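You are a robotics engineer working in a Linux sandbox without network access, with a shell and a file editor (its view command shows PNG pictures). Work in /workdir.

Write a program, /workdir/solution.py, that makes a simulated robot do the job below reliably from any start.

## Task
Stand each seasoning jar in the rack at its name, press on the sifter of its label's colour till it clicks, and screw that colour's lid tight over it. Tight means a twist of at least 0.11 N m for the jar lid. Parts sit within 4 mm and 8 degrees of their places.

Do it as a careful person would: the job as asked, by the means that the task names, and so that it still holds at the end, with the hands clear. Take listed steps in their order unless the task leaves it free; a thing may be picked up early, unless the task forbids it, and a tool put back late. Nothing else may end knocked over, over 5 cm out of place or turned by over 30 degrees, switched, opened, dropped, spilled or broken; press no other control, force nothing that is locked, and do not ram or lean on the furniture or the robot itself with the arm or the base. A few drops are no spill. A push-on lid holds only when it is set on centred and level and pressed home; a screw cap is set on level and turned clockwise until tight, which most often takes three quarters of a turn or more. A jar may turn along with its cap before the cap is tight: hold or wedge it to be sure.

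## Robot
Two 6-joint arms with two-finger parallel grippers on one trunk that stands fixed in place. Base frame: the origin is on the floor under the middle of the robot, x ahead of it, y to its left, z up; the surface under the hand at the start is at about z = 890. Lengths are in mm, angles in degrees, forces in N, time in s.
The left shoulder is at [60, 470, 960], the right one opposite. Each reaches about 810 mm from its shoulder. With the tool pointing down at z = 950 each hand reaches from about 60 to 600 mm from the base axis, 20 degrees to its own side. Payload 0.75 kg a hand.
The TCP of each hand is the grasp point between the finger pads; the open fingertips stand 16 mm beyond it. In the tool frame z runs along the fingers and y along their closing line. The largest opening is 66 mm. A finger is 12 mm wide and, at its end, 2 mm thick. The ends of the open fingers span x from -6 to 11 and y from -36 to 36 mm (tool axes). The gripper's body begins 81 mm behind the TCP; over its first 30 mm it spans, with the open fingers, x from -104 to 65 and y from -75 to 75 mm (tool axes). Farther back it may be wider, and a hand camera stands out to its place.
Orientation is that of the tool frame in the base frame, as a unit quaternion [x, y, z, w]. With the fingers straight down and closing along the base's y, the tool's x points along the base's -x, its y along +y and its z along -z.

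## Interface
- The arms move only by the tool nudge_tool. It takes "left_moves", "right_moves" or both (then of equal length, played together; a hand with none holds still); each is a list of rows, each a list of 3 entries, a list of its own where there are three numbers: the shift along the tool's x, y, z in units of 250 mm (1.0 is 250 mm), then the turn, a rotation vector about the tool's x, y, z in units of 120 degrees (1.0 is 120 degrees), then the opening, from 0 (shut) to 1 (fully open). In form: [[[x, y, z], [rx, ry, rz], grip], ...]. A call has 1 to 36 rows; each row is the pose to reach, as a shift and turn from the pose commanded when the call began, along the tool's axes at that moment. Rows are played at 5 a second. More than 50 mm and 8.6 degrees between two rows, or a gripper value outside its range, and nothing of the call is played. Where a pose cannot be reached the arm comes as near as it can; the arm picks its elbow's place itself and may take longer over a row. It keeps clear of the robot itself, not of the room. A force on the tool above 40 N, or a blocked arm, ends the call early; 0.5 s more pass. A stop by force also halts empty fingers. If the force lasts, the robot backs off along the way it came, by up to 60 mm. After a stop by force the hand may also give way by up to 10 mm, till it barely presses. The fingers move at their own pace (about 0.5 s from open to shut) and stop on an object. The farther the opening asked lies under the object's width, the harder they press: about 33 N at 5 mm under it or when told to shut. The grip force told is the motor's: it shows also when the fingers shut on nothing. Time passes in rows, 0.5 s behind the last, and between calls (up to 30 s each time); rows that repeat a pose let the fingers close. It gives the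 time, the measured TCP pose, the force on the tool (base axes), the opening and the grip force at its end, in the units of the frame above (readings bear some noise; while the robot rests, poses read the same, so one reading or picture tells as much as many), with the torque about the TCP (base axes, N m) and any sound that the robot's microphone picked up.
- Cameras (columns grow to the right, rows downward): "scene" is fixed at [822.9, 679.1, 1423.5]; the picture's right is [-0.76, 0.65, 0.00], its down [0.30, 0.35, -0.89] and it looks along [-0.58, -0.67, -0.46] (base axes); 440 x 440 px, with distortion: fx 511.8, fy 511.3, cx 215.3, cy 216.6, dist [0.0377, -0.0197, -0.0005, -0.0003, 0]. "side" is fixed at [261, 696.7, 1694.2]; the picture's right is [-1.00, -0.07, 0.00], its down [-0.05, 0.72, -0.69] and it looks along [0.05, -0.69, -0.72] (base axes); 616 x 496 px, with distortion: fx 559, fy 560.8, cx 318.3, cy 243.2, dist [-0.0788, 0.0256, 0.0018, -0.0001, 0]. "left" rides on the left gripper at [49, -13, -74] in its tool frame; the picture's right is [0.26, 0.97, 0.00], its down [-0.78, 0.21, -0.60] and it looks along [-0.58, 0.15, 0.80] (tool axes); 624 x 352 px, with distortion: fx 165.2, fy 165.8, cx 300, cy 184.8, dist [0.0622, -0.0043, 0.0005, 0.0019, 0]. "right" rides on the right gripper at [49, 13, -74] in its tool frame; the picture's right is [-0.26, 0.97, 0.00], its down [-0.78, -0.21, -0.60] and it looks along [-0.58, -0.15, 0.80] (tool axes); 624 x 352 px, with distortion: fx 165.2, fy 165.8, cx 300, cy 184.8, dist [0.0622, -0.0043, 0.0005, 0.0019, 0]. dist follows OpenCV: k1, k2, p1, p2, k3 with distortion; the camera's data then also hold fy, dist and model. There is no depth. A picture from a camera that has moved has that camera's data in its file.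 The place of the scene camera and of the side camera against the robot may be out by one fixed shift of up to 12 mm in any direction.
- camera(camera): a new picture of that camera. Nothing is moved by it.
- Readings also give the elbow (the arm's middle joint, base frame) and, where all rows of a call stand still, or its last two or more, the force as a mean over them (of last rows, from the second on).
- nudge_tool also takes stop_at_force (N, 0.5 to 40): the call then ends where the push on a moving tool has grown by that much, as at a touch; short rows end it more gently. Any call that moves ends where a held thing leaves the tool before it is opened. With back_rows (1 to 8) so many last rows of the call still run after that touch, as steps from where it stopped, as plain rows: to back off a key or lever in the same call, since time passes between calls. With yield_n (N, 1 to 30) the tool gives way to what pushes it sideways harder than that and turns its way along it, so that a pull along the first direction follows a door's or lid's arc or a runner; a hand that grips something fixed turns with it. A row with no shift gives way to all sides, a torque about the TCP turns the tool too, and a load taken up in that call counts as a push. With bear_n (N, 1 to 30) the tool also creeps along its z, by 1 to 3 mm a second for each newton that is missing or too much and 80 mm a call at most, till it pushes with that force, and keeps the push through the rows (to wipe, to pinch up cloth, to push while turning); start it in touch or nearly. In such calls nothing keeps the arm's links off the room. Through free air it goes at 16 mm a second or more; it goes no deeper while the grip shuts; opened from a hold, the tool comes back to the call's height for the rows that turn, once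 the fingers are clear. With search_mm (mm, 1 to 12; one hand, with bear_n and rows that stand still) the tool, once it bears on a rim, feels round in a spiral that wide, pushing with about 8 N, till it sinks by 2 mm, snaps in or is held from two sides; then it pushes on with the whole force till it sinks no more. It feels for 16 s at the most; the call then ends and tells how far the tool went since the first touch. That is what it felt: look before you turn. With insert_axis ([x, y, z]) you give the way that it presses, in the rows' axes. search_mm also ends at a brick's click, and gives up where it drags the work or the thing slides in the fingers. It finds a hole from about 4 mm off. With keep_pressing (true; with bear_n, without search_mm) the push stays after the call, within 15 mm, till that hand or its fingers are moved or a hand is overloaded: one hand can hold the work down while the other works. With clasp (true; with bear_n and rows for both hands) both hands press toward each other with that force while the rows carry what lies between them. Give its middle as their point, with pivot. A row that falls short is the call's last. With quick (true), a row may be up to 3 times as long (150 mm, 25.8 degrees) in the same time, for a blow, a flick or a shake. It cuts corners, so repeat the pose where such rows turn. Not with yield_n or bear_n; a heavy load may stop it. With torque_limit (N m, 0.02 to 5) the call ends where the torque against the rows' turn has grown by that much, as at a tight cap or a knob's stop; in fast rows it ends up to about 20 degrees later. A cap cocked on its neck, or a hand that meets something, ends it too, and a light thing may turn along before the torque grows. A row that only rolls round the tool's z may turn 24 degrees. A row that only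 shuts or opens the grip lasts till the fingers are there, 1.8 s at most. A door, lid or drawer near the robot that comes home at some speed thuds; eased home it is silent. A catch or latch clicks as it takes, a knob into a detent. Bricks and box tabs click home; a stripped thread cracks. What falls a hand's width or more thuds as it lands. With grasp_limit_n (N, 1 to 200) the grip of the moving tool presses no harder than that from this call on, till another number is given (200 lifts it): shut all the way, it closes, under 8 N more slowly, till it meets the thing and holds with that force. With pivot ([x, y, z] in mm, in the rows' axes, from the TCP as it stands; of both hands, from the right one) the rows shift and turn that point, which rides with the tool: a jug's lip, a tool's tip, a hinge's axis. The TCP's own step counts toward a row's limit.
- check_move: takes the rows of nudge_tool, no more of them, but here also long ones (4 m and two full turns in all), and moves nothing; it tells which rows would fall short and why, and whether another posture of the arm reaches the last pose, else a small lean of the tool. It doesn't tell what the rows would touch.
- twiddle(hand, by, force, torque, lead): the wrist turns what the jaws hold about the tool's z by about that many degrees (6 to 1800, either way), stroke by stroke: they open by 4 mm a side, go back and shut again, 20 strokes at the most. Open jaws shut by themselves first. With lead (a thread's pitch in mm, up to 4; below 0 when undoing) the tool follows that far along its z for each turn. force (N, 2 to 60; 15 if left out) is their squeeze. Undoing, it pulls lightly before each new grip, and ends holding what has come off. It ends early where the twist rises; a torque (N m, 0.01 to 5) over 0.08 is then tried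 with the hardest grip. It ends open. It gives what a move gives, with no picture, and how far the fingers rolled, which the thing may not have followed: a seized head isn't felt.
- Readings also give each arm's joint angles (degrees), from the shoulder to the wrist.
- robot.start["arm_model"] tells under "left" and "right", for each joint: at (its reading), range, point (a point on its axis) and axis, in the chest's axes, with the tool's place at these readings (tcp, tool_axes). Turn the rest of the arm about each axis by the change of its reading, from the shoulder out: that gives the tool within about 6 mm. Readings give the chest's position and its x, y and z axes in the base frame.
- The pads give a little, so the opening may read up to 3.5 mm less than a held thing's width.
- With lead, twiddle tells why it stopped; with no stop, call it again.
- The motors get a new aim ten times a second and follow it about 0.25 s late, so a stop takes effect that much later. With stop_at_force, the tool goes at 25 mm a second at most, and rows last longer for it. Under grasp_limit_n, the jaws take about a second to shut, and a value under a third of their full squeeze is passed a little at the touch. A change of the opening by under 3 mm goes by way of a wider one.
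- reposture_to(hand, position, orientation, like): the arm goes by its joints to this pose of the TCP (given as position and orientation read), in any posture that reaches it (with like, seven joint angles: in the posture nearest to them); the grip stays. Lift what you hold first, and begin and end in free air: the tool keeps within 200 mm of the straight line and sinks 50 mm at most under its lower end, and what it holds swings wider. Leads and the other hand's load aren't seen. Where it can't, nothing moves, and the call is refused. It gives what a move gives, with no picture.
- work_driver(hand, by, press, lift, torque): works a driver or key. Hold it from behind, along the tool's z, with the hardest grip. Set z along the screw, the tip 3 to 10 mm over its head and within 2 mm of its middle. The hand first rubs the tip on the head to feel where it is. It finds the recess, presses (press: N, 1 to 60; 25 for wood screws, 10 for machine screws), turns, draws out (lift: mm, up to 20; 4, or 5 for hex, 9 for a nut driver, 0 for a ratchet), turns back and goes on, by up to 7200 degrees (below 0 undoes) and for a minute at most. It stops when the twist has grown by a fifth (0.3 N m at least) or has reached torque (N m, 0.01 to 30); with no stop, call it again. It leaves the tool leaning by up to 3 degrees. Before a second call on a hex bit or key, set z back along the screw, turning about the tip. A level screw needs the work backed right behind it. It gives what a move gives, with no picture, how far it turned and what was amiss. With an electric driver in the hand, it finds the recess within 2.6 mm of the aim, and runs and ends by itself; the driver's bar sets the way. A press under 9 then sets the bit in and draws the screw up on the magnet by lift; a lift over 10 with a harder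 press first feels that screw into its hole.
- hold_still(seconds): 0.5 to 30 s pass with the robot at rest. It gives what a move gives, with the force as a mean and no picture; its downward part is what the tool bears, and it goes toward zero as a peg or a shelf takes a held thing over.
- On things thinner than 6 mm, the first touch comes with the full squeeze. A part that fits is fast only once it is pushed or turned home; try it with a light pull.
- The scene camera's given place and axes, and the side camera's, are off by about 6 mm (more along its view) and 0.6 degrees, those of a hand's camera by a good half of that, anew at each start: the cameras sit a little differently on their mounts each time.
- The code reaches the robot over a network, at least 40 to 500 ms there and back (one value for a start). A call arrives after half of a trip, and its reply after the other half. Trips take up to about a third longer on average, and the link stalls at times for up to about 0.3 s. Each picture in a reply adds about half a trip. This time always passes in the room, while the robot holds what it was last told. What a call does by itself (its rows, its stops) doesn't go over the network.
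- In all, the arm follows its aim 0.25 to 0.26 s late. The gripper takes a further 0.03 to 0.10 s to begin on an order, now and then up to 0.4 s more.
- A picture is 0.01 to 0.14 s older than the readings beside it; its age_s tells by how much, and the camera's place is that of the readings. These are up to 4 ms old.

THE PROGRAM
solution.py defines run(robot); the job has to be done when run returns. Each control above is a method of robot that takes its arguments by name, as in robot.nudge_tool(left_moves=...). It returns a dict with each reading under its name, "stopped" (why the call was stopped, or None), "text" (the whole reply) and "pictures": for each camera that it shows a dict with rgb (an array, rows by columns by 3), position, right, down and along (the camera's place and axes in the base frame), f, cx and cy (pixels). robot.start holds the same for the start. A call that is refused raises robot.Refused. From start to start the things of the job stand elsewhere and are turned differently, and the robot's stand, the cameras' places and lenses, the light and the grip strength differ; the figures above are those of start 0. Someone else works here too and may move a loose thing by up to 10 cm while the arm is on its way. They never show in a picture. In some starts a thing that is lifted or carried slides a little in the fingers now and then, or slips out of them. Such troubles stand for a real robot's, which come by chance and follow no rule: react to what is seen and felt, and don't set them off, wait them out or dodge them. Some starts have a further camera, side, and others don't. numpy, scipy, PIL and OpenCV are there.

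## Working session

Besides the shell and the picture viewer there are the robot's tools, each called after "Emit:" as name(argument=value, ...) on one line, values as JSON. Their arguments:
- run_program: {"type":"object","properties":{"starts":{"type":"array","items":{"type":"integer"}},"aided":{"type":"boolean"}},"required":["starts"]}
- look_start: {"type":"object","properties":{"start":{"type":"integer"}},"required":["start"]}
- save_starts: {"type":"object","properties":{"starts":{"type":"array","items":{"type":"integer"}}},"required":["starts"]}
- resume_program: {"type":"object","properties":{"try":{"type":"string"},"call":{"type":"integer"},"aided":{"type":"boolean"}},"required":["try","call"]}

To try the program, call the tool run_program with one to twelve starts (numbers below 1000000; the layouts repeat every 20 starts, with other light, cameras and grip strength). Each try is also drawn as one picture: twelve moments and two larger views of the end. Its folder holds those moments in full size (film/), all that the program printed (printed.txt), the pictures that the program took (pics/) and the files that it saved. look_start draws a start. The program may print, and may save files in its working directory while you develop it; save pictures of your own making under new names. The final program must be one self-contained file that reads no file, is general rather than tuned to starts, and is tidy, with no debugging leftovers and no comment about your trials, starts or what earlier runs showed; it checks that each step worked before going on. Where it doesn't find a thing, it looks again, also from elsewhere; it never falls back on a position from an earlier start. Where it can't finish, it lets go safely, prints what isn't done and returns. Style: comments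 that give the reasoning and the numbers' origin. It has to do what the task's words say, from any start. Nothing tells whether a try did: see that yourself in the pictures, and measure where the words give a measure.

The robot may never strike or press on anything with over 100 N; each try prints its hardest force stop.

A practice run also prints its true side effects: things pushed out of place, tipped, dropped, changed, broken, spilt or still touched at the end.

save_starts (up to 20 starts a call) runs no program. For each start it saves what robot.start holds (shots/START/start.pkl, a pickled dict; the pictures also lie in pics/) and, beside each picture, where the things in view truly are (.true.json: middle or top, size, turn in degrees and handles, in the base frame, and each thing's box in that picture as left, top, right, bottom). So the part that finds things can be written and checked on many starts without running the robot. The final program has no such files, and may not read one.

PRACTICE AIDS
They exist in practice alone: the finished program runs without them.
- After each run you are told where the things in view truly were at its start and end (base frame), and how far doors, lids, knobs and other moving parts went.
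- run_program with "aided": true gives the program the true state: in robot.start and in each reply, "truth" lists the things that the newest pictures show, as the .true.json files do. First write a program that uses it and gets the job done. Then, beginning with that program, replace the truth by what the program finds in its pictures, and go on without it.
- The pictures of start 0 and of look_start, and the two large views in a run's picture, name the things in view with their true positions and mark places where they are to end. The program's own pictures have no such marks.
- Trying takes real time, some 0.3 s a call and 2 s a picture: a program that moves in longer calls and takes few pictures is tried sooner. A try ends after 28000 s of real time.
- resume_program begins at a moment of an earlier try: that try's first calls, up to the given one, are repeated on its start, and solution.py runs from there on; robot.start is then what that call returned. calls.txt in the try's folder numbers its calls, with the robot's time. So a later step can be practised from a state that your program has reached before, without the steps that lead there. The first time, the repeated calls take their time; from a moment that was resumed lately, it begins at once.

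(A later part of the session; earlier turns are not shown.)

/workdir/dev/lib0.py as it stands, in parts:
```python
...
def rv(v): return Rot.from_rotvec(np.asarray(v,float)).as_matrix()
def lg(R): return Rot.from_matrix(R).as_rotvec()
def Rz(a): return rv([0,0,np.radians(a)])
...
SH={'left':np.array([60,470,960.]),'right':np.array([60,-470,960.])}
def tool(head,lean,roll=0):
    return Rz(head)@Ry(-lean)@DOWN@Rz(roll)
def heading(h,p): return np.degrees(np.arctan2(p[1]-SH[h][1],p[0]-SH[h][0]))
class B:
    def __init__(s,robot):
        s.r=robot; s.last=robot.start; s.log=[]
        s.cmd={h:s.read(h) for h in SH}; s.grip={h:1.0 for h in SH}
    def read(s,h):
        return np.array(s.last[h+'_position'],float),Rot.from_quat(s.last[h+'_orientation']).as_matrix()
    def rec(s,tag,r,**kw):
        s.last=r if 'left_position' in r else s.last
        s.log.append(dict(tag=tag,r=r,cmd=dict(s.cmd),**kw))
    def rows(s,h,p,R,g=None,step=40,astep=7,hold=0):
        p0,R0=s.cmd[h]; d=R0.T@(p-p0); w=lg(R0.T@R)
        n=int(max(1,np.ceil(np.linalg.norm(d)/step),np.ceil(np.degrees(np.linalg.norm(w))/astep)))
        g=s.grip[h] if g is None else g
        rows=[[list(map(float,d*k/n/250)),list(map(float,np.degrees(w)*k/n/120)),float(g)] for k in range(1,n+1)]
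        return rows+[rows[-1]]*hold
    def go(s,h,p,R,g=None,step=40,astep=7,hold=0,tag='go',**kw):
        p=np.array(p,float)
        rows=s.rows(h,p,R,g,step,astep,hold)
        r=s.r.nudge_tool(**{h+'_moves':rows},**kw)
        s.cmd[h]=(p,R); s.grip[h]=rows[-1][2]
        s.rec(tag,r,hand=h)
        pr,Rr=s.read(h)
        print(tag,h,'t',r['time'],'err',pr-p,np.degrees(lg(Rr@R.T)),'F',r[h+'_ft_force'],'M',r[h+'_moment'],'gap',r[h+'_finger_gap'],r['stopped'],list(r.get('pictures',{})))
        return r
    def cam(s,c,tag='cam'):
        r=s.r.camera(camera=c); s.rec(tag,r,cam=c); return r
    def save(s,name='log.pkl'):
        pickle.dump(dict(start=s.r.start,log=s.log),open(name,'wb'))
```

View /tmp/a.png

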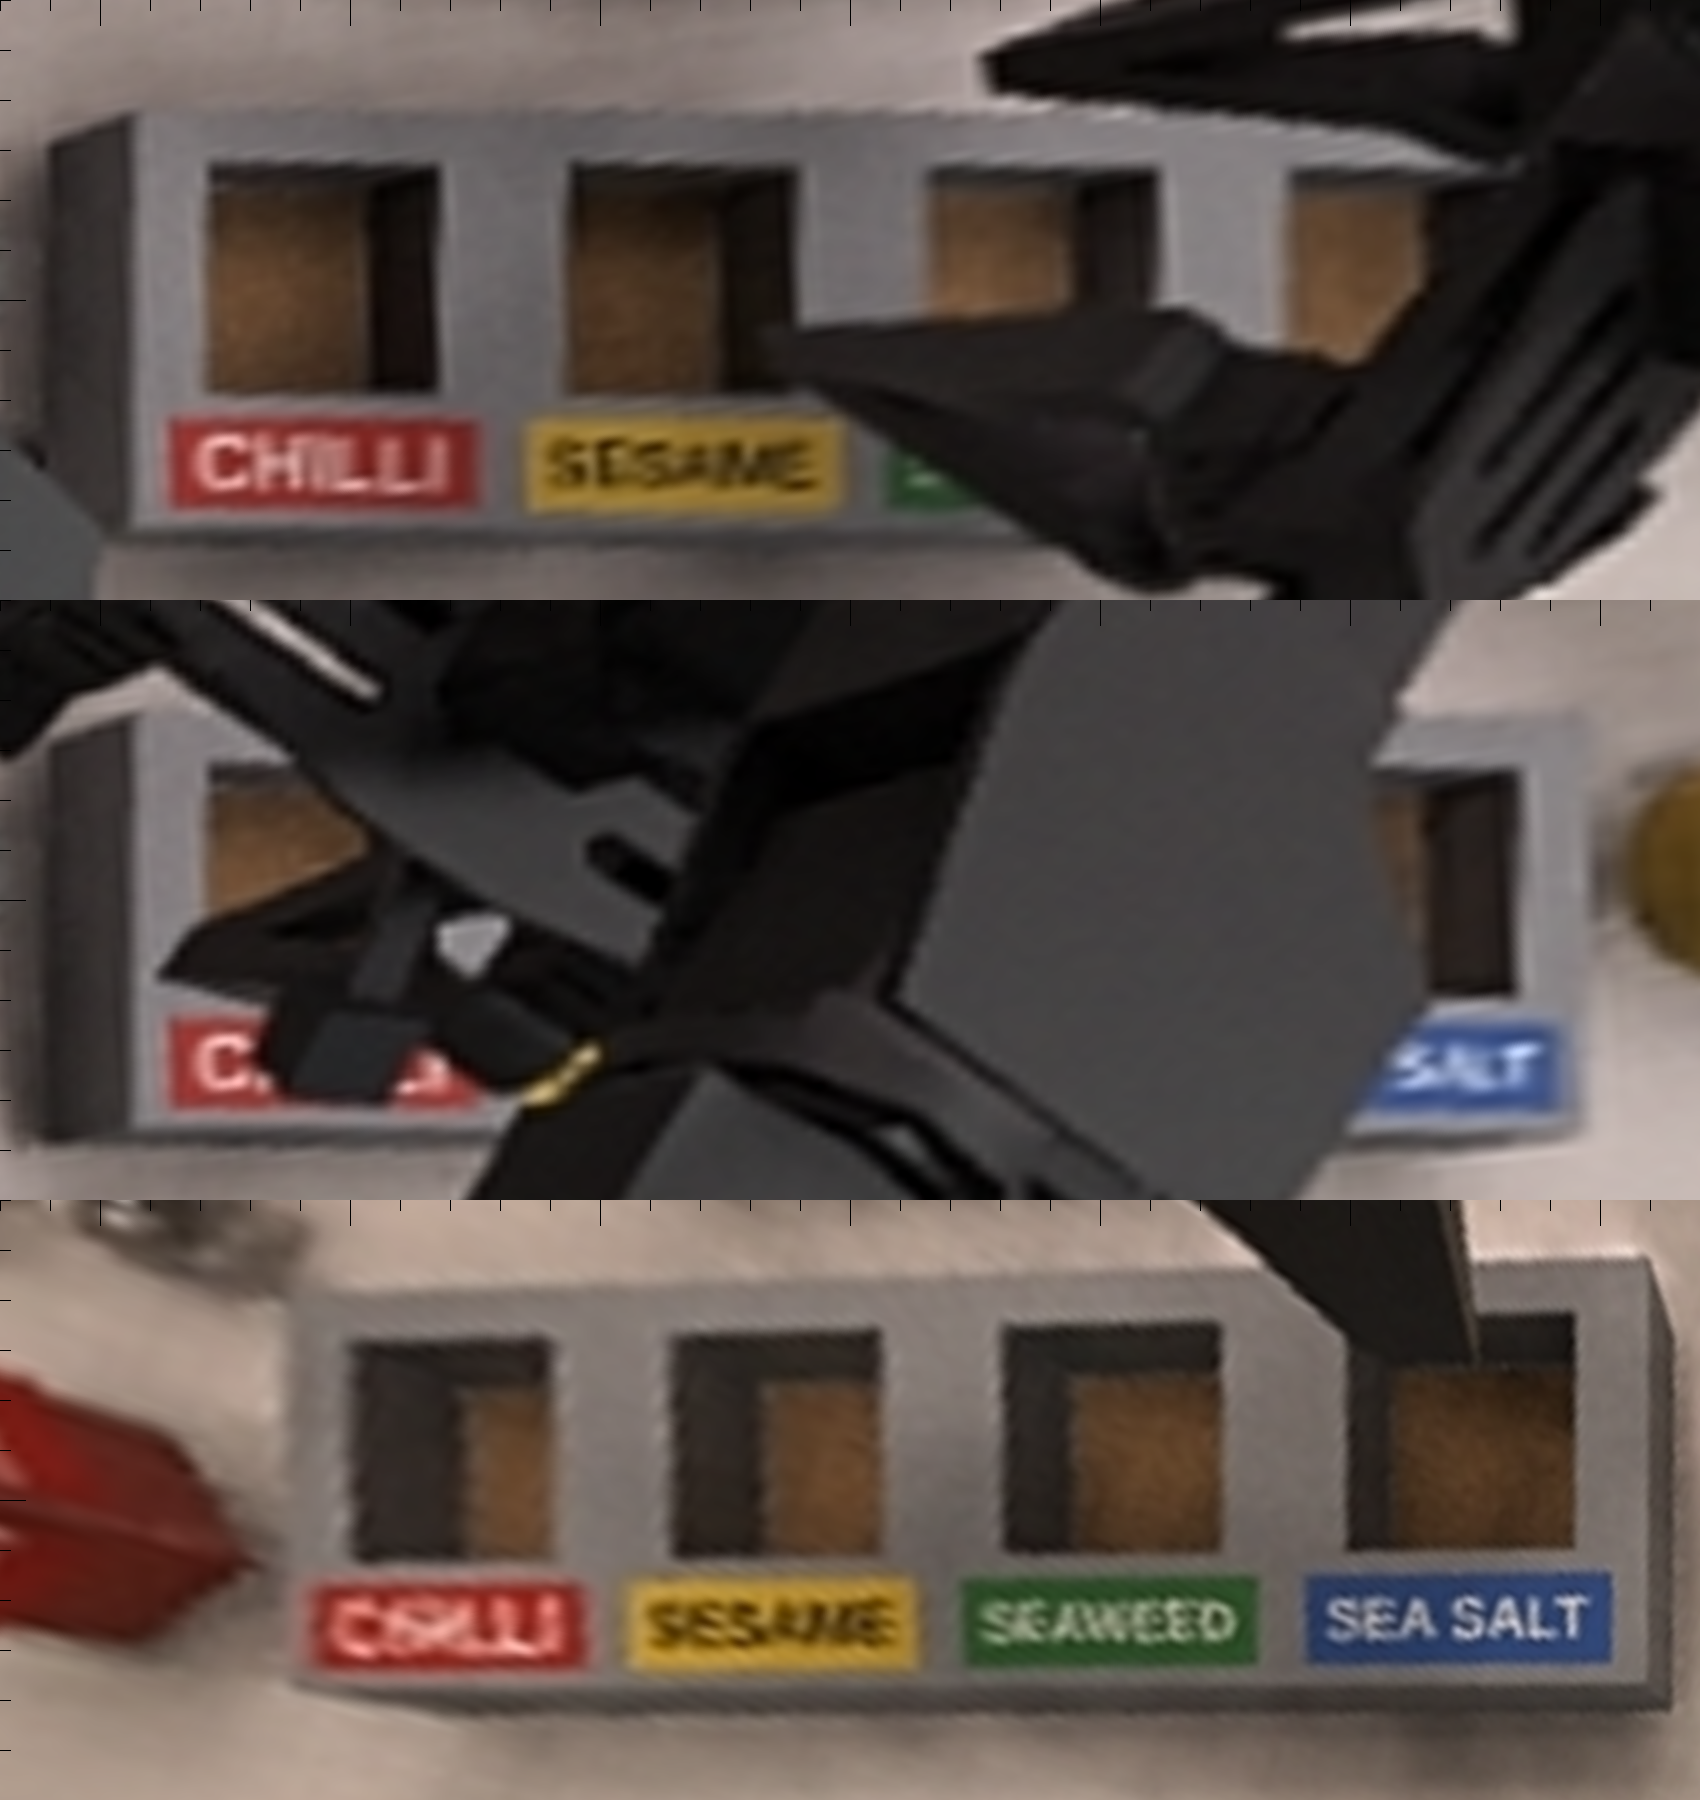

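```bash
cd /workdir/dev; sed -i "s/^        print(tag,h,'t'/        if s.verbose: print(tag,h,'t'/; s/^class B:/class B:\n    verbose=True/" lib0.py; cat > e3.py <<'E'
def reach_ok(h,p,R):
    w=p-200*R[:,2]; return np.linalg.norm(w-SH[h])<598
def run(robot):
    b=B(robot); b.verbose=False
    rng=np.random.default_rng(1)
    try:
        rack=[t for t in robot.start['truth'] if t['name']=='seasoning rack'][0]; c=np.array(rack['centre'])
        park={'left':np.array([300,430,1120.]),'right':np.array([300,-430,1120.])}
        for h in SH: b.go(h,park[h],tool(heading(h,park[h]),0))
        for h,sg in (('right',-1),('left',1)):
            if h=='right': p=np.array([c[0]-50,c[1]-330,1010.]); R=tool(-20,-25)
            else: p=np.array([c[0]-90,c[1]+90,1040.]); R=tool(-40,-15)
            if reach_ok(h,p,R):
                for g in (1,.75,.55,.3,0,1):
                    b.go(h,p,R,g=g,hold=5); b.cam(h,'finger')
            n=0
            while n<28:
                p=np.array([c[0]+rng.uniform(-130,20),c[1]+sg*rng.uniform(-60,200),rng.uniform(1010,1060) if h=='left' else rng.uniform(965,1050)])
                if h=='right' and p[1]>c[1]: p[2]=max(p[2],1010)
                R=tool(heading(h,p)+rng.uniform(-45,45),rng.uniform(-5,40))
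                if not reach_ok(h,p,R): continue
                b.go(h,p,R,hold=2); b.cam(h); n+=1
                if n%7==0:
                    for d in ([0,0,8],[0,0,0],[0,8,0],[0,0,0]):
                        b.go(h,p+d,R,hold=1); b.cam(h)
            p=b.cmd[h][0].copy(); p[2]=1100; p[:2]=SH[h][:2]+(p[:2]-SH[h][:2])*0.8
            b.go(h,p,tool(heading(h,p),10))
            b.go(h,park[h],tool(heading(h,park[h]),0))
    finally:
        b.save()
E
cat lib0.py e3.py > ../solution.py
```

```text
(no output)
```

Emit:
run_program(starts=[5,6], aided=true)

```text
start 5: the program ran to its end; ended at 205 s after 194 calls; force stops 0; side effects: none; picture: runs/005_start5/film.png
truly, at the start (base frame, mm): seasoning rack middle [547.0, 55.0, 904.0], turned -88.0 degrees; chilli jar middle [492.0, 309.0, 929.0], turned 21.0 degrees; sesame jar middle [415.0, 383.0, 929.0], turned 132.0 degrees; seaweed jar middle [536.0, 402.0, 929.0], turned 37.0 degrees; sea salt jar middle [407.0, 248.0, 929.0], turned -171.0 degrees; jar sifter middle [404.0, 20.0, 896.0], turned -157.0 degrees; jar lid middle [414.0, -299.0, 904.0], turned -156.0 degrees; jar sifter middle [416.0, 172.0, 896.0], turned -60.0 degrees; jar lid middle [563.0, -144.0, 904.0], turned -12.0 degrees; jar sifter middle [462.0, -40.0, 896.0], turned -174.0 degrees; jar lid middle [451.0, -161.0, 904.0], turned 142.0 degrees; jar sifter middle [400.0, 114.0, 896.0], turned 90.0 degrees; jar lid middle [562.0, -292.0, 904.0], turned 91.0 degrees; kitchen scale tare button middle [654.0, 5.0, 909.0], slid to -0.0 (shut 0.0, open 2.0); teaspoon middle [620.0, 300.0, 897.0], turned -90.0 degrees
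truly, at the end (base frame, mm): seasoning rack middle [547.0, 55.0, 904.0], turned -88.0 degrees; chilli jar middle [492.0, 309.0, 929.0], turned 21.0 degrees; sesame jar middle [415.0, 383.0, 929.0], turned 132.0 degrees; seaweed jar middle [536.0, 402.0, 929.0], turned 37.0 degrees; sea salt jar middle [407.0, 248.0, 929.0], turned -171.0 degrees; jar sifter middle [404.0, 20.0, 896.0], turned -157.0 degrees; jar lid middle [414.0, -299.0, 904.0], turned -156.0 degrees; jar sifter middle [416.0, 172.0, 896.0], turned -60.0 degrees; jar lid middle [563.0, -144.0, 904.0], turned -12.0 degrees; jar sifter middle [462.0, -40.0, 896.0], turned -174.0 degrees; jar lid middle [451.0, -161.0, 904.0], turned 142.0 degrees; jar sifter middle [400.0, 114.0, 896.0], turned 90.0 degrees; jar lid middle [562.0, -292.0, 904.0], turned 91.0 degrees; teaspoon middle [620.0, 300.0, 897.0], turned -90.0 degrees; mug middle [680.0, -330.0, 937.0], turned 110.0 degrees
truly, parts that move: kitchen scale tare button slides from 0 (shut) to 2 (open) mm: -0 at the start, -0 to -0 on the way, -0 at the end; cutlery drawer slides from 0 (shut) to 420 (open) mm: 0 at the start, 0 to 0 on the way, 0 at the end; kettle switch turns from 0 (shut) to 14 (open) degrees: 0 at the start, 0 to 0 on the way, 0 at the end; kettle lid turns from 0 (shut) to 82 (open) degrees: -0 at the start, -0 to -0 on the way, -0 at the end

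start 6: the program ran to its end; ended at 267 s after 206 calls; force stops 0; side effects: none; picture: runs/005_start6/film.png
truly, at the start (base frame, mm): seasoning rack middle [445.0, 9.0, 904.0], turned 88.0 degrees; chilli jar middle [425.0, 240.0, 929.0], turned -89.0 degrees; sesame jar middle [302.0, 360.0, 929.0], turned 113.0 degrees; seaweed jar middle [415.0, 316.0, 929.0], turned -83.0 degrees; sea salt jar middle [322.0, 242.0, 929.0], turned 139.0 degrees; jar sifter middle [286.0, -15.0, 896.0], turned 57.0 degrees; jar lid middle [337.0, -323.0, 904.0], turned -179.0 degrees; jar sifter middle [317.0, 154.0, 896.0], turned -75.0 degrees; jar lid middle [432.0, -220.0, 904.0], turned 21.0 degrees; jar sifter middle [352.0, -70.0, 896.0], turned -116.0 degrees; jar lid middle [300.0, -176.0, 904.0], turned 157.0 degrees; jar sifter middle [353.0, 51.0, 896.0], turned -180.0 degrees; jar lid middle [424.0, -341.0, 904.0], turned 67.0 degrees; cereal bowl middle [590.0, -180.0, 921.0], turned -90.0 degrees; mug middle [580.0, -380.0, 937.0], turned 110.0 degrees; kitchen scale tare button middle [554.0, -45.0, 909.0], slid to -0.0 (shut 0.0, open 2.0)
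truly, at the end (base frame, mm): seasoning rack middle [445.0, 9.0, 904.0], turned 88.0 degrees; chilli jar middle [425.0, 240.0, 929.0], turned -89.0 degrees; sesame jar middle [302.0, 360.0, 929.0], turned 113.0 degrees; seaweed jar middle [415.0, 316.0, 929.0], turned -83.0 degrees; sea salt jar middle [322.0, 242.0, 929.0], turned 139.0 degrees; jar sifter middle [286.0, -15.0, 896.0], turned 57.0 degrees; jar lid middle [337.0, -323.0, 904.0], turned -179.0 degrees; jar sifter middle [317.0, 154.0, 896.0], turned -75.0 degrees; jar lid middle [432.0, -220.0, 904.0], turned 21.0 degrees; jar sifter middle [352.0, -70.0, 896.0], turned -116.0 degrees; jar lid middle [300.0, -176.0, 904.0], turned 157.0 degrees; jar sifter middle [353.0, 51.0, 896.0], turned -180.0 degrees; jar lid middle [424.0, -341.0, 904.0], turned 67.0 degrees; mug middle [580.0, -380.0, 937.0], turned 110.0 degrees; teaspoon middle [520.0, 250.0, 897.0], turned -90.0 degrees; kettle switch middle [613.0, 213.0, 928.0], turned to 0.0 degrees (shut 0.0, open 14.0)
truly, parts that move: kitchen scale tare button slides from 0 (shut) to 2 (open) mm: -0 at the start, -0 to -0 on the way, -0 at the end; kettle switch turns from 0 (shut) to 14 (open) degrees: 0 at the start, 0 to 0 on the way, 0 at the end; cutlery drawer slides from 0 (shut) to 420 (open) mm: 0 at the start, 0 to 0 on the way, 0 at the end
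```

```bash
cd /workdir/dev; cat > t3.py <<'E'
import pickle,numpy as np,cv2
D=pickle.load(open('../runs/005_start6/log.pkl','rb'))
L=D['log']; ims=[]
for i,e in enumerate(L):
    if e['tag']=='finger':
        h=e['cam']; g=L[i-1]['r'][h+'_finger_gap']; print(h,g, L[i-1]['r'][h+'_grasp_force'])
        im=e['r']['pictures'][h]['rgb'][...,::-1]
        im=(255*(im/255.)**0.5).astype(np.uint8)
        ims.append(im)
cv2.imwrite('/tmp/a.png',np.vstack([np.hstack([ims[k],ims[k+1],ims[k+2]]) for k in (0,3,6,9)]))
E
python3 t3.py
```

```text
right 65.9 0.2
right 50.2 0.0
right 36.1 0.1
right 19.9 0.1
right 0.0 25.3
right 66.0 0.1
left 65.9 0.0
left 49.9 0.0
left 36.0 0.1
left 20.1 0.0
left 0.2 25.0
left 65.8 0.1
```

View /tmp/a.png

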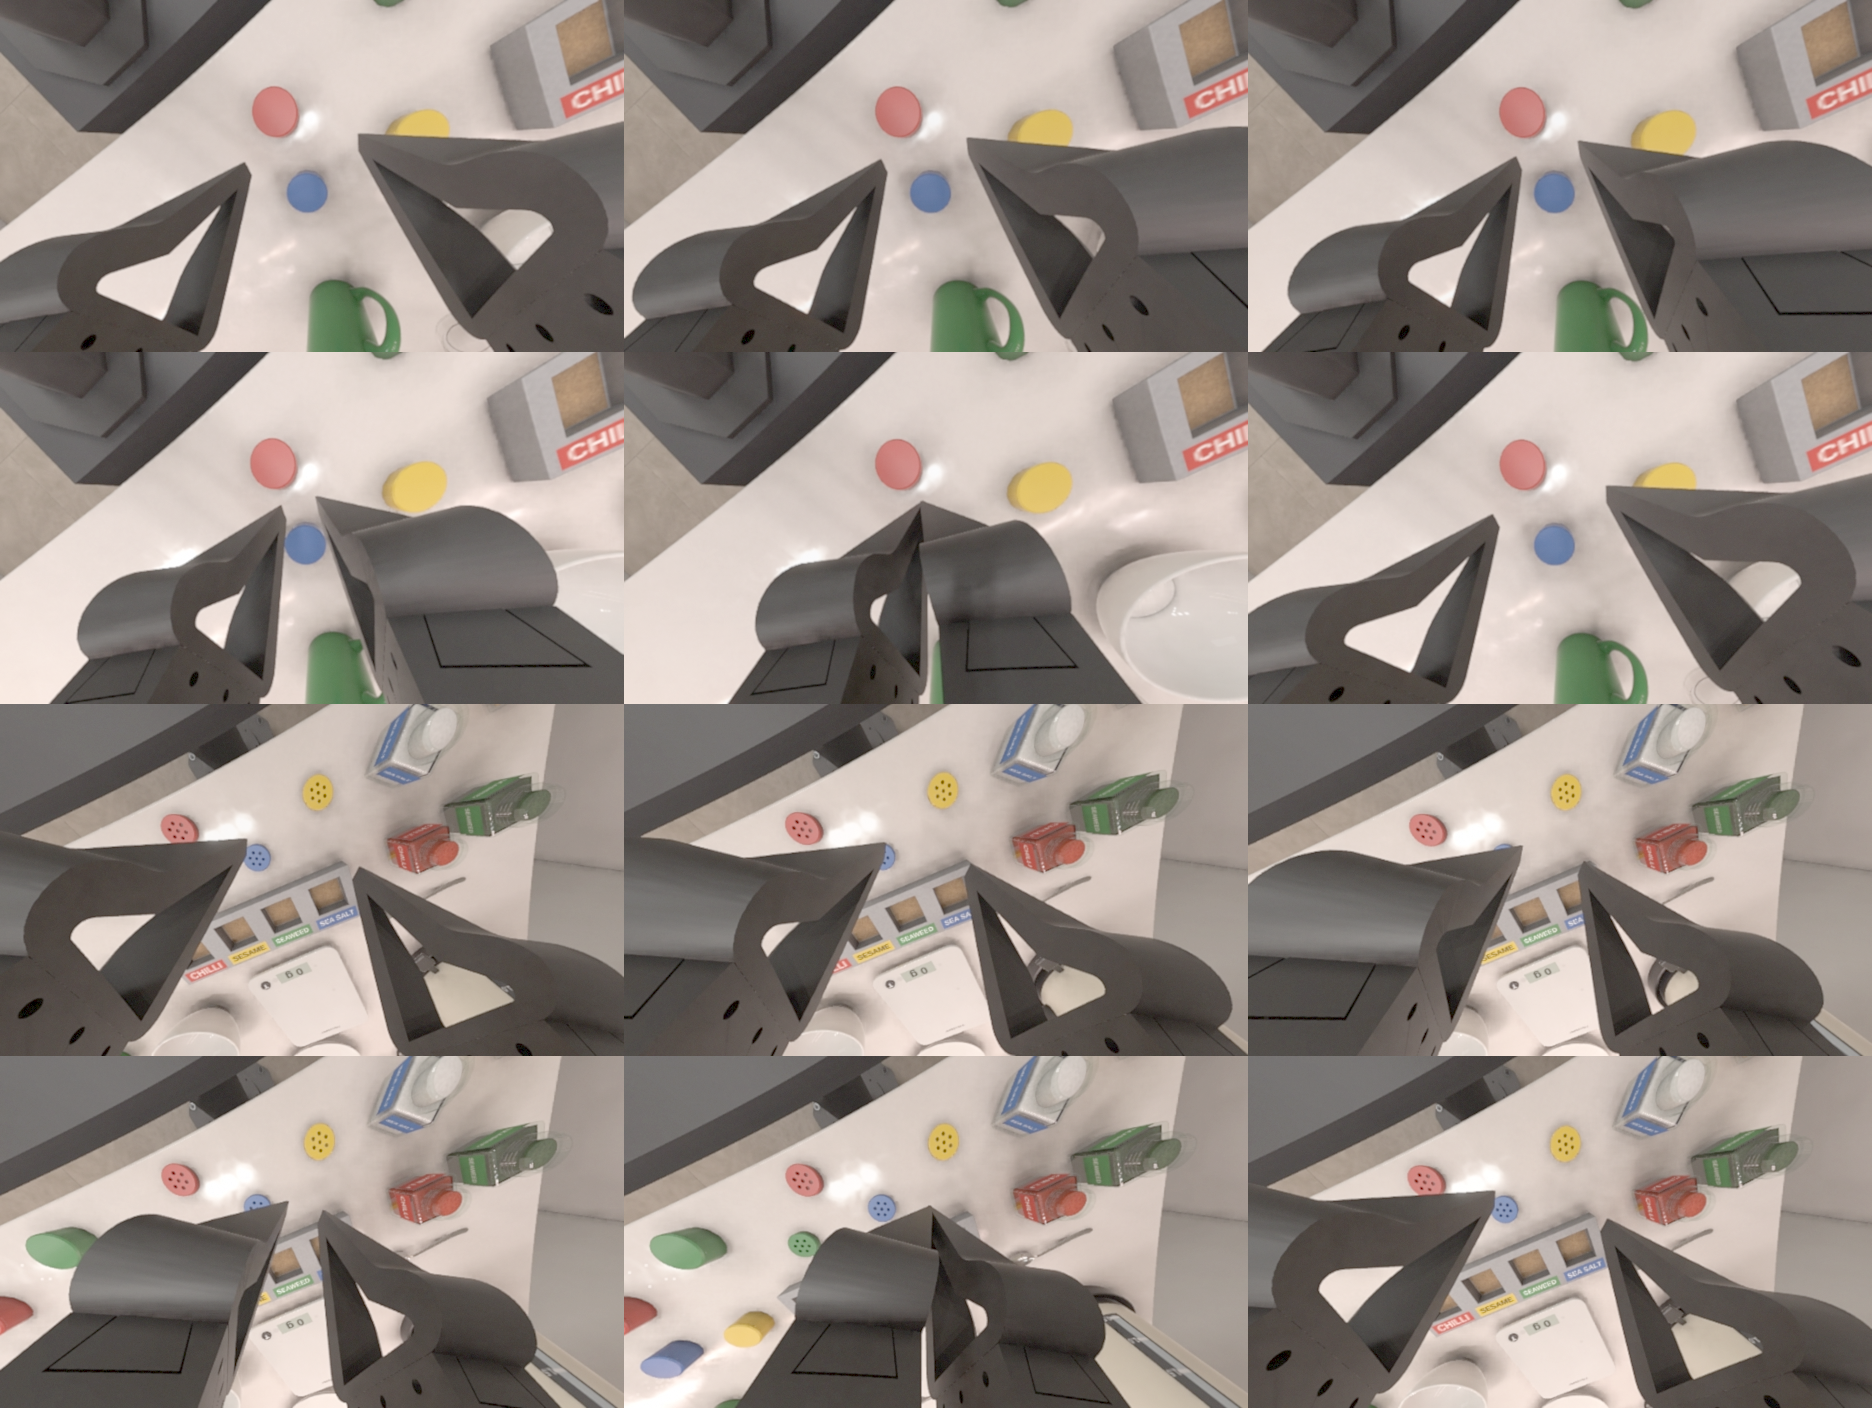

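```bash
cd /workdir/dev; cat > v0.py <<'E'
import numpy as np, cv2, pickle
from lib0 import *
from scipy.spatial import ConvexHull
A0=np.arctan2(60,300); L1=np.hypot(60,300); L2=300.; L3=199.7
def rz(a): c,s=np.cos(a),np.sin(a); return np.array([[c,-s,0],[s,c,0],[0,0,1.]])
def ry(a): c,s=np.cos(a),np.sin(a); return np.array([[c,0,s],[0,1.,0],[-s,0,c]])
def fk(h,q,full=False):
    R1=rz(q[0]); s=SH[h]; e=s+L1*(R1@ry(q[1]+A0))[:,2]; Rf=R1@ry(q[1]+q[2]); w=e+L2*Rf[:,2]
    R4=Rf@rz(q[3]); R=R4@ry(q[4])@rz(q[5]); p=w+L3*R[:,2]
    if full: return p,R,np.array([s,s,e,w,w,w]),np.array([R1[:,2],R1[:,1],R1[:,1],Rf[:,2],R4[:,1],R[:,2]])
    return p,R
def ik(h,p,R):
    w=p-L3*R[:,2]-SH[h]; d=np.linalg.norm(w); q1=np.arctan2(w[1],w[0])
    b=np.arccos(np.clip((d*d-L1*L1-L2*L2)/(2*L1*L2),-1,1))
    up=np.arctan2(np.hypot(w[0],w[1]),w[2])-np.arctan2(L2*np.sin(b),L1+L2*np.cos(b))
    M=(rz(q1)@ry(up+b)).T@R
    return np.array([q1,up-A0,b+A0,np.arctan2(M[1,2],M[0,2]),np.arccos(np.clip(M[2,2],-1,1)),np.arctan2(M[2,1],-M[2,0])])
HUE={'red':1.,'yellow':46.,'green':125.,'blue':217.}
class View:
    def __init__(s,pic):
        s.p=np.array(pic['position'],float); R=np.array([pic['right'],pic['down'],pic['along']]).T
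        u,_,vt=np.linalg.svd(R); s.R=u@vt
        s.f=np.array([pic['f'],pic['fy']]); s.c=np.array([pic['cx'],pic['cy']]); s.k=np.array(pic['dist'])
        s.raw=pic['rgb']; im=s.raw.astype(np.float32)/255; s.h,s.w=im.shape[:2]
        px=im[::3,::3].reshape(-1,3); mx=px.max(1); sat=1-px.min(1)/(mx+1e-6)
        ok=(sat<.35)&(mx<.95)&(mx>.3); white=np.median(px[ok]/mx[ok,None],0); s.level=np.percentile(mx[ok],60)
        s.im=im/(white*s.level).astype(np.float32)
        hsv=cv2.cvtColor(s.im,cv2.COLOR_RGB2HSV); s.hsv=hsv
        chroma=hsv[...,1]*hsv[...,2]/(hsv[...,2]+.08)
        s.F={c:(chroma*np.exp(-(((hsv[...,0]-h+180)%360-180)/{'red':18,'yellow':14,'green':40,'blue':35}[c])**4)).astype(np.float32) for c,h in HUE.items()}
        s.F['dark']=-np.log(s.im[...,2]+.05)*.4
    def project(s,X):
        Y=(X-s.p)@s.R; z=np.maximum(Y[...,2:],1e-3); x=Y[...,:2]/z
        r2=(x*x).sum(-1,keepdims=True); x=x*np.minimum(1,2.6/np.sqrt(r2+1e-12)); r2=np.minimum(r2,2.6**2)
        k1,k2,p1,p2,k3=s.k; a,b=x[...,:1],x[...,1:]
        t=np.concatenate([2*p1*a*b+p2*(r2+2*a*a),p1*(r2+2*b*b)+2*p2*a*b],-1)
        return (x*(1+r2*(k1+r2*(k2+r2*k3)))+t)*s.f+s.c
    def inside(s,uv,m=3): return (uv[...,0]>m)&(uv[...,0]<s.w-1-m)&(uv[...,1]>m)&(uv[...,1]<s.h-1-m)
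def sample(im,uv):
    uv=uv.astype(np.float32); 
    if uv.ndim==2: return cv2.remap(im,uv[:,None],None,cv2.INTER_LINEAR,borderMode=cv2.BORDER_REPLICATE)[:,0]
    return cv2.remap(im,uv,None,cv2.INTER_LINEAR,borderMode=cv2.BORDER_REPLICATE)
def seg(a,b,out,step,trim=1.5):
    a,b=np.array(a,float),np.array(b,float); L=np.linalg.norm(b-a); t=(b-a)/L; n=max(2,int((L-2*trim)/step))
    X=a+np.linspace(trim,L-trim,n)[:,None]*t
    return X,np.tile(t*(L-2*trim)/n,(n,1)),np.tile(np.array(out,float),(n,1))
def rect(c,u,v,step,sides=(0,1,2,3)):
    c,u,v=[np.array(x,float) for x in (c,u,v)]; un,vn=u/np.linalg.norm(u),v/np.linalg.norm(v)
    S=[seg(c+u-v,c+u+v,un,step),seg(c-u-v,c-u+v,-un,step),seg(c-u+v,c+u+v,vn,step),seg(c-u-v,c+u-v,-vn,step)]
    return cat([S[i] for i in sides])
def cat(S): return tuple(np.concatenate(x) for x in zip(*S))
def circle(r,z,step):
    n=max(16,int(2*np.pi*r/step)); a=np.arange(n)*2*np.pi/n; N=np.stack([np.cos(a),np.sin(a),0*a],1)
    return N*r+[0,0,z],np.stack([-N[:,1],N[:,0],0*a],1)*2*np.pi*r/n,N
def sel(e,m): return tuple(x[m] for x in e)
def cyl_outline(r,z0,z1,eye,step,bottom=True):
    top=circle(r,z1,step); bot=circle(r,z0,step); front=((eye-top[0])*top[2]).sum(1)>0
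    S=[sel(top,~front)]+([sel(bot,front)] if bottom else [])
    d=np.hypot(*eye[:2])
    if d>r*1.05:
        for sg in (-1,1):
            a=np.arctan2(eye[1],eye[0])+sg*np.arccos(r/d); n=np.array([np.cos(a),np.sin(a),0])
            S.append(seg(n*r+[0,0,z0],n*r+[0,0,z1],n,step,1))
    return cat(S)
def hull(P):
    E=np.unique(ConvexHull(P).equations.round(6),axis=0); return E
def boxp(lo,hi): return np.array([[x,y,z] for x in (lo[0],hi[0]) for y in (lo[1],hi[1]) for z in (lo[2],hi[2])],float)
def cylp(r,z0,z1): return np.concatenate([circle(r,z,1e9)[0] for z in (z0,z1)])
def blocked(E,eye,X,grow=0):
    a=E[:,:3]@eye+E[:,3]-grow; d=(X-eye)@E[:,:3].T; d=np.where(np.abs(d)<1e-9,1e-9,d); t=-a/d
    t0=np.where(d<0,t,-9).max(1); t1=np.where(d>0,t,9).min(1)
    return (t0<t1)&(t0<1)&(t1>0)
G=dict(lid_r=23.,lid_h=27.,sif_r=18.,sif_h=11.,pitch=72.,pock=23.,pock_v=9.,lab_u=31.,lab_w=9.,lab_v=-29.,lab_z=28.2)
class Thing:
    def __init__(s,kind,colour,p,yaw):
        s.kind,s.colour=kind,colour; s.p=np.array(p,float); s.R=Rz(yaw)
        s.solids=[hull(P) for P in {'lid':[cylp(23,0,27)],'sifter':[cylp(18,0,11)],'rack':[boxp((-146,-42,0),(146,42,28))],'jar':[boxp((-22,-22,0),(22,22,58)),cylp(17,58,78)]}[kind]]
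    def edges(s,eye,step):
        if s.kind=='lid': return [(s.colour,cyl_outline(G['lid_r'],0,G['lid_h'],eye,step))]
        if s.kind=='sifter': return [(s.colour,cyl_outline(G['sif_r'],0,G['sif_h'],eye,step))]
        if s.kind=='rack':
            out=[]
            for i,c in enumerate(HUE):
                u=(i-1.5)*G['pitch']
                out.append((c,rect((u,G['lab_v'],G['lab_z']),(G['lab_u'],0,0),(0,G['lab_w'],0),step)))
                out.append(('dark',rect((u,G['pock_v'],28),(G['pock'],0,0),(0,G['pock'],0),step)))
            return out
        return []
MOUNT={}
def mount(h):
    s=1 if h=='left' else -1
    return np.array([49,-13*s,-74.])
def find_edges(v,F,uv,n,reach):
    t=np.arange(-reach-2.5,reach+2.51,.5); P=uv[:,None]+t[None,:,None]*n[:,None]
    f=sample(F,P); k=2
    g=(f[:,:-2*k]-f[:,2*k:])[:,3:-3]; tt=t[k+3:-k-3]
    i=np.argmax(g*np.exp(-.5*(tt/(reach*.8+.5))**2),1); r=np.arange(len(uv)); d=tt[i]; con=g[r,i]
    w=np.arange(-2.5,2.6,.5)
    for _ in range(2):
        C=sample(v.im,uv[:,None]+(d[:,None]+w)[...,None]*n[:,None])
        a=C[:,:2].mean(1); b=C[:,-2:].mean(1); e=a-b; e2=(e*e).sum(1)+1e-6
        al=((C[:,1:-1]-b[:,None])*e[:,None]).sum(2)/e2[:,None]
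        sh=(al.sum(1)-.5*(al[:,0]+al[:,-1]))*.5-2
        d=d+np.clip(sh,-1,1)
    ok=(con>.12)&(np.abs(sh)<.3)&(e2>.08**2)&v.inside(uv+d[:,None]*n)
    return d,ok
def measure(v,th,others,reach,hide=None):
    eye=(v.p-th.p)@th.R; dist=np.linalg.norm(eye)
    step=float(np.clip(dist/v.f[0]*1.5,1.2,4)); out=[]
    for c,(X,T,N) in th.edges(eye,step):
        Xl=X; X=X@th.R.T+th.p; uv=v.project(X); ok=v.inside(uv)&(((X-v.p)@v.R[:,2])>5)
        for o in others:
            if o is th or not ok.any(): continue
            for E in o.solids: ok&=~blocked(E,(v.p-o.p)@o.R,(X-o.p)@o.R,1.5)
        if hide is not None: ok&=sample(hide,uv)<.01
        if ok.sum()<2: continue
        X,T,N,uv,Xl=X[ok],T[ok]@th.R.T,N[ok]@th.R.T,uv[ok],Xl[ok]
        J=(v.project(X[:,None]+.05*np.eye(3))-uv[:,None])/.05
        t=np.einsum('ni,nij->nj',T,J); ln=np.linalg.norm(t,axis=1)+1e-9; n=np.stack([t[:,1],-t[:,0]],1)/ln[:,None]
        n*=np.sign((np.einsum('ni,nij->nj',N,J)*n).sum(1))[:,None]
        d,ok=find_edges(v,v.F[c],uv,n,reach); g=np.einsum('nij,nj->ni',J,n)
        out.append(dict(th=th,c=c,X=X,Xl=Xl,N=N,g=g,d=d,ok=ok,w=np.minimum(1,ln/3),uv=uv,n=n))
    return out
def fit_cam(v,things,hide,reaches=(6,4,3,2,2),prior=(8,.06)):
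    p0,R0=v.p.copy(),v.R.copy()
    for reach in reaches:
        M=[m for t in things for m in measure(v,t,things,reach,hide)]
        if not M: return None
        X,g,d,w,ok=[np.concatenate([m[k] for m in M]) for k in ('X','g','d','w','ok')]
        J=-np.hstack([g,np.cross(X-v.p,g)]); Pi=np.diag([prior[0]**-2]*3+[prior[1]**-2]*3)
        e=np.r_[v.p-p0,lg(v.R@R0.T)]; x=np.zeros(6)
        for it in range(6):
            r=d-J@x; sc=max(.4,reach/(2+it)); W=w*ok/(1+(r/sc)**2)**2/.4**2
            H=J.T@(J*W[:,None])+Pi; x=np.linalg.solve(H,J.T@(W*d)-Pi@e)
        v.p=v.p+x[:3]; v.R=rv(x[3:])@v.R
    inl=ok&(np.abs(r)<1)
    return dict(n=int(inl.sum()),frac=inl.sum()/len(ok),rms=np.sqrt(np.mean(r[inl]**2)) if inl.any() else 9,cov=np.linalg.inv(H),M=M)
def finger_mask(v):
    m=((v.hsv[...,2]<.38)&(v.hsv[...,1]<.3)).astype(np.uint8)
    m=cv2.morphologyEx(m,cv2.MORPH_OPEN,np.ones((3,3)))
    return m
def draw(v,M,k=2):
    im=cv2.resize(v.raw[...,::-1],None,fx=k,fy=k,interpolation=cv2.INTER_CUBIC)
    for m in M:
        for uv,ok,d in zip(m['uv'],m['ok'],m['d']):
            x,y=np.round((uv+.5)*k-.5).astype(int); im[y,x]=(0,255,0) if ok and abs(d)<1 else (255,0,255)
    return im
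def world(truth,cols):
    T=[]; n={'jar lid':0,'jar sifter':0}
    for t in truth:
        p=list(t['centre'][:2])+[890]
        if t['name']=='seasoning rack': T.append(Thing('rack',None,p,t['yaw']))
        elif t['name'] in n:
            T.append(Thing(t['name'][4:],list(HUE)[n[t['name']]],p,0)); n[t['name']]+=1
        elif t['name'].endswith(' jar'): T.append(Thing('jar',{'chil':'red','sesa':'yellow','seaw':'green','sea ':'blue'}[t['name'][:4]],p,t['yaw']))
    return T
def coarse(v,things,hide,span=8):
    pts={c:[] for c in HUE}
    for t in things:
        if t.kind=='rack':
            for i,c in enumerate(HUE): pts[c]+=[t.p+t.R@np.array([(i-1.5)*72+u,-29+w,28]) for u in (-27,-14,0,14,27) for w in (-6,6)]
        elif t.kind!='jar':
            r,z=(19,27) if t.kind=='lid' else (15,11); pts[t.colour]+=list(circle(r,z,1e9)[0][::2]+t.p)
    F={c:cv2.GaussianBlur(v.F[c],(0,0),2) for c in HUE}; pts={c:np.array(p) for c,p in pts.items()}
    rng=np.random.default_rng(0); p0,R0=v.p,v.R
    def score(x):
        v.p=p0+x[:3]; v.R=rv(x[3:])@R0; s=0
        for c in HUE:
            uv=v.project(pts[c]); s+=(sample(F[c],uv)*v.inside(uv)).sum()
        return s-.1*((x/sd)**2).sum()
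    sd=np.array([6,6,8]+[np.radians(span/2)]*3); mu=np.zeros(6); C=np.diag(sd**2)
    for it in range(7):
        X=rng.multivariate_normal(mu,C,160 if it<2 else 60); S=np.array([score(x) for x in X]); E=X[np.argsort(-S)[:14]]
        mu=E.mean(0); C=.7*np.cov(E.T)+.25*C
    score(mu)
E
cat > t4.py <<'E'
from v0 import *
import sys
run=sys.argv[1]
D=pickle.load(open(f'../runs/{run}/log.pkl','rb')); L=D['log']; out=[]; ims=[]
truth0=D['start']['truth']
last={}
for i,e in enumerate(L):
    if e['tag'] not in('cam','finger') or e['cam'] not in SH: continue
    h=e['cam']; r=L[i-1]['r']; v=View(e['r']['pictures'][h]); T=world(truth0,None)
    if run.startswith('004') and i>36: T[5].p[:2]=(279,-56)
    pr=np.array(r[h+'_position']); Rr=Rot.from_quat(r[h+'_orientation']).as_matrix()
    p0,R0=v.p.copy(),v.R.copy()
    hide=np.zeros((v.h,v.w),np.float32)
    poly=np.array([[0,225],[60,215],[243,155],[257,175],[222,352],[0,352]]),np.array([[352,126],[624,120],[624,352],[460,352],[352,155]])
    if h=='left': poly=np.array([[0,125],[252,128],[252,155],[145,352],[0,352]]),np.array([[358,157],[540,225],[624,250],[624,352],[385,352],[346,180]])
    cv2.fillPoly(hide,[p.astype(np.int32) for p in poly],1)
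    if r[h+'_finger_gap']<60: continue
    coarse(v,T,hide); f=fit_cam(v,T,hide)
    if f is None: continue
    dR=v.R@R0.T; 
    out.append(dict(i=i,h=h,pr=pr,Rr=Rr,p0=p0,R0=R0,p=v.p,R=v.R,n=f['n'],frac=f['frac'],rms=f['rms'],cov=f['cov'],cmd=e['cmd'][h],q=r[h+'_joint angles'],F=r[h+'_ft_force']))
    print(i,h,f['n'],round(f['frac'],2),round(f['rms'],2),'dp',(v.p-p0).round(1),'dR(tool)',np.degrees(Rr.T@lg(dR)).round(1),'sd',np.sqrt(np.diag(f['cov']))[:3].max().round(1))
    if len(out)%11==3: ims.append(draw(v,f['M'])[:450])
pickle.dump(out,open(f'poses_{run}.pkl','wb'))
cv2.imwrite('/tmp/a.png',np.vstack(ims[:4]))
E
time python3 t4.py 005_start5 | awk 'NR%2==1'
```

```text
3 right 265 0.83 0.4 dp [ 1.6 14.2 -2.7] dR(tool) [ 4.9 -2.8 -0.4] sd 0.4
15 right 605 0.8 0.43 dp [0.6 6.  4.3] dR(tool) [ 2.3  4.8 -3.7] sd 0.2
19 right 460 0.79 0.32 dp [-2.6  5.7 -2.7] dR(tool) [ 3.4 -2.6 -6.6] sd 0.2
23 right 500 0.76 0.41 dp [0.6 4.8 3.3] dR(tool) [ 2.7  4.5 -4.3] sd 0.3
27 right 614 0.83 0.41 dp [-1.3  6.2  0.8] dR(tool) [ 4.6  0.6 -4.1] sd 0.3
31 right 616 0.83 0.39 dp [-1.6  6.   0.5] dR(tool) [ 4.6  0.6 -4.2] sd 0.2
35 right 635 0.84 0.4 dp [-1.9  6.4  0.4] dR(tool) [ 4.7  0.5 -4.1] sd 0.3
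39 right 373 0.64 0.41 dp [1.1 3.8 0.8] dR(tool) [ 4.6  0.2 -5. ] sd 0.2
43 right 522 0.79 0.37 dp [-3.   4.5 -1.1] dR(tool) [ 3.2  3.6 -5.1] sd 0.3
47 right 413 0.68 0.38 dp [0.7 5.1 2.4] dR(tool) [ 3.7  3.2 -5.2] sd 0.3
51 right 515 0.85 0.31 dp [-4.7  6.2 -1.7] dR(tool) [ 3.6 -2.9 -6. ] sd 0.3
55 right 521 0.86 0.34 dp [-4.6  6.2 -2.2] dR(tool) [ 3.6 -2.9 -6. ] sd 0.3
59 right 468 0.67 0.41 dp [0.7 3.9 2.8] dR(tool) [ 1.8  4.5 -5.7] sd 0.2
63 right 462 0.68 0.39 dp [1.  4.  3.4] dR(tool) [ 2.8  4.  -5.3] sd 0.3
67 right 506 0.83 0.46 dp [-1.9  2.4 -3.2] dR(tool) [ 0.4  4.5 -5.5] sd 0.2
71 right 331 0.77 0.38 dp [ 1.2  5.4 -0.1] dR(tool) [ 4.4 -1.9 -3.1] sd 0.3
75 right 339 0.78 0.39 dp [ 1.4  5.2 -0. ] dR(tool) [ 4.4 -1.9 -3.1] sd 0.3
79 right 337 0.77 0.4 dp [ 0.8  5.4 -0.3] dR(tool) [ 4.5 -2.  -3.1] sd 0.3
83 right 432 0.69 0.39 dp [-0.4  6.7 -0.9] dR(tool) [ 4.3 -1.9 -2.3] sd 0.2
87 right 507 0.7 0.41 dp [0.3 5.6 0.9] dR(tool) [ 4.4 -1.  -5.1] sd 0.1
91 right 418 0.81 0.42 dp [0.9 6.1 0.9] dR(tool) [ 4.8 -0.4 -3.2] sd 0.2
95 right 443 0.72 0.45 dp [1.  4.3 0.5] dR(tool) [ 3.9  0.  -5.3] sd 0.1
99 right 457 0.73 0.42 dp [0.1 5.9 1.1] dR(tool) [ 4.5  0.1 -5.2] sd 0.1
105 left 594 0.83 0.34 dp [-5.3 -2.1 -3.2] dR(tool) [-0.  -1.5 -1.6] sd 0.3
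109 left 410 0.83 0.3 dp [-5.6 -3.2 -2.6] dR(tool) [ 0.5 -1.3 -1.9] sd 0.3
113 left 394 0.88 0.33 dp [-3.  -1.4  1.2] dR(tool) [-0.3 -0.8 -2.1] sd 0.5
117 left 145 0.79 0.28 dp [-2.9 -1.5 -2.1] dR(tool) [ 0.7 -0.6 -1.6] sd 0.6
121 left 146 0.81 0.33 dp [-2.9 -1.5 -2.2] dR(tool) [ 0.8 -0.5 -1.6] sd 0.6
125 left 148 0.78 0.25 dp [-2.7 -1.3 -2.5] dR(tool) [ 0.8 -0.5 -1.6] sd 0.5
129 left 458 0.82 0.31 dp [-3.6 -0.6 -0.2] dR(tool) [-0.4 -1.  -2. ] sd 0.4
133 left 180 0.81 0.32 dp [-1.2 -2.5  1.5] dR(tool) [ 0.2  0.  -1.8] sd 0.4
137 left 394 0.82 0.24 dp [-6.  -2.2 -3.6] dR(tool) [ 0.1 -2.  -1.7] sd 0.3
141 left 190 0.85 0.22 dp [-5.5 -0.7 -1.7] dR(tool) [-0.2 -1.8 -1.8] sd 0.7
145 left 178 0.85 0.2 dp [-4.8 -0.9 -0.9] dR(tool) [-0.3 -1.5 -1.8] sd 0.7
149 left 189 0.68 0.33 dp [-4.5 -2.4  0.5] dR(tool) [-0.2 -0.7 -2.2] sd 0.6
153 left 573 0.86 0.31 dp [-5.9 -2.7 -1.2] dR(tool) [-0.8 -1.1 -1.8] sd 0.3
157 left 226 0.86 0.36 dp [-1.7 -1.6  0.8] dR(tool) [ 0.1 -0.5 -1.9] sd 0.3
161 left 566 0.8 0.33 dp [-4.3 -1.2 -1. ] dR(tool) [-0.5 -1.1 -1.8] sd 0.5
165 left 569 0.8 0.33 dp [-5.1 -1.5 -1.2] dR(tool) [-0.7 -1.1 -1.8] sd 0.5
169 left 563 0.79 0.34 dp [-4.4 -1.4 -1.1] dR(tool) [-0.5 -1.  -1.9] sd 0.5
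173 left 54 0.14 0.29 dp [-13.2  -5.3  -8.1] dR(tool) [ 7.   4.9 -3.1] sd 4.1
177 left 524 0.76 0.4 dp [-2.3 -1.5 -2. ] dR(tool) [ 0.4 -0.6 -1.6] sd 0.2
181 left 406 0.79 0.38 dp [-3.9 -2.1 -0.4] dR(tool) [-0.2 -0.9 -2.1] sd 0.3
185 left 274 0.81 0.33 dp [-2.1 -2.4 -0.2] dR(tool) [ 0.3 -0.3 -1.7] sd 0.4
189 left 267 0.83 0.35 dp [-1.7 -2.5  0.9] dR(tool) [ 0.3 -0.1 -1.7] sd 0.4
real	0m29.550s
user	0m28.773s
sys	0m0.501s
```

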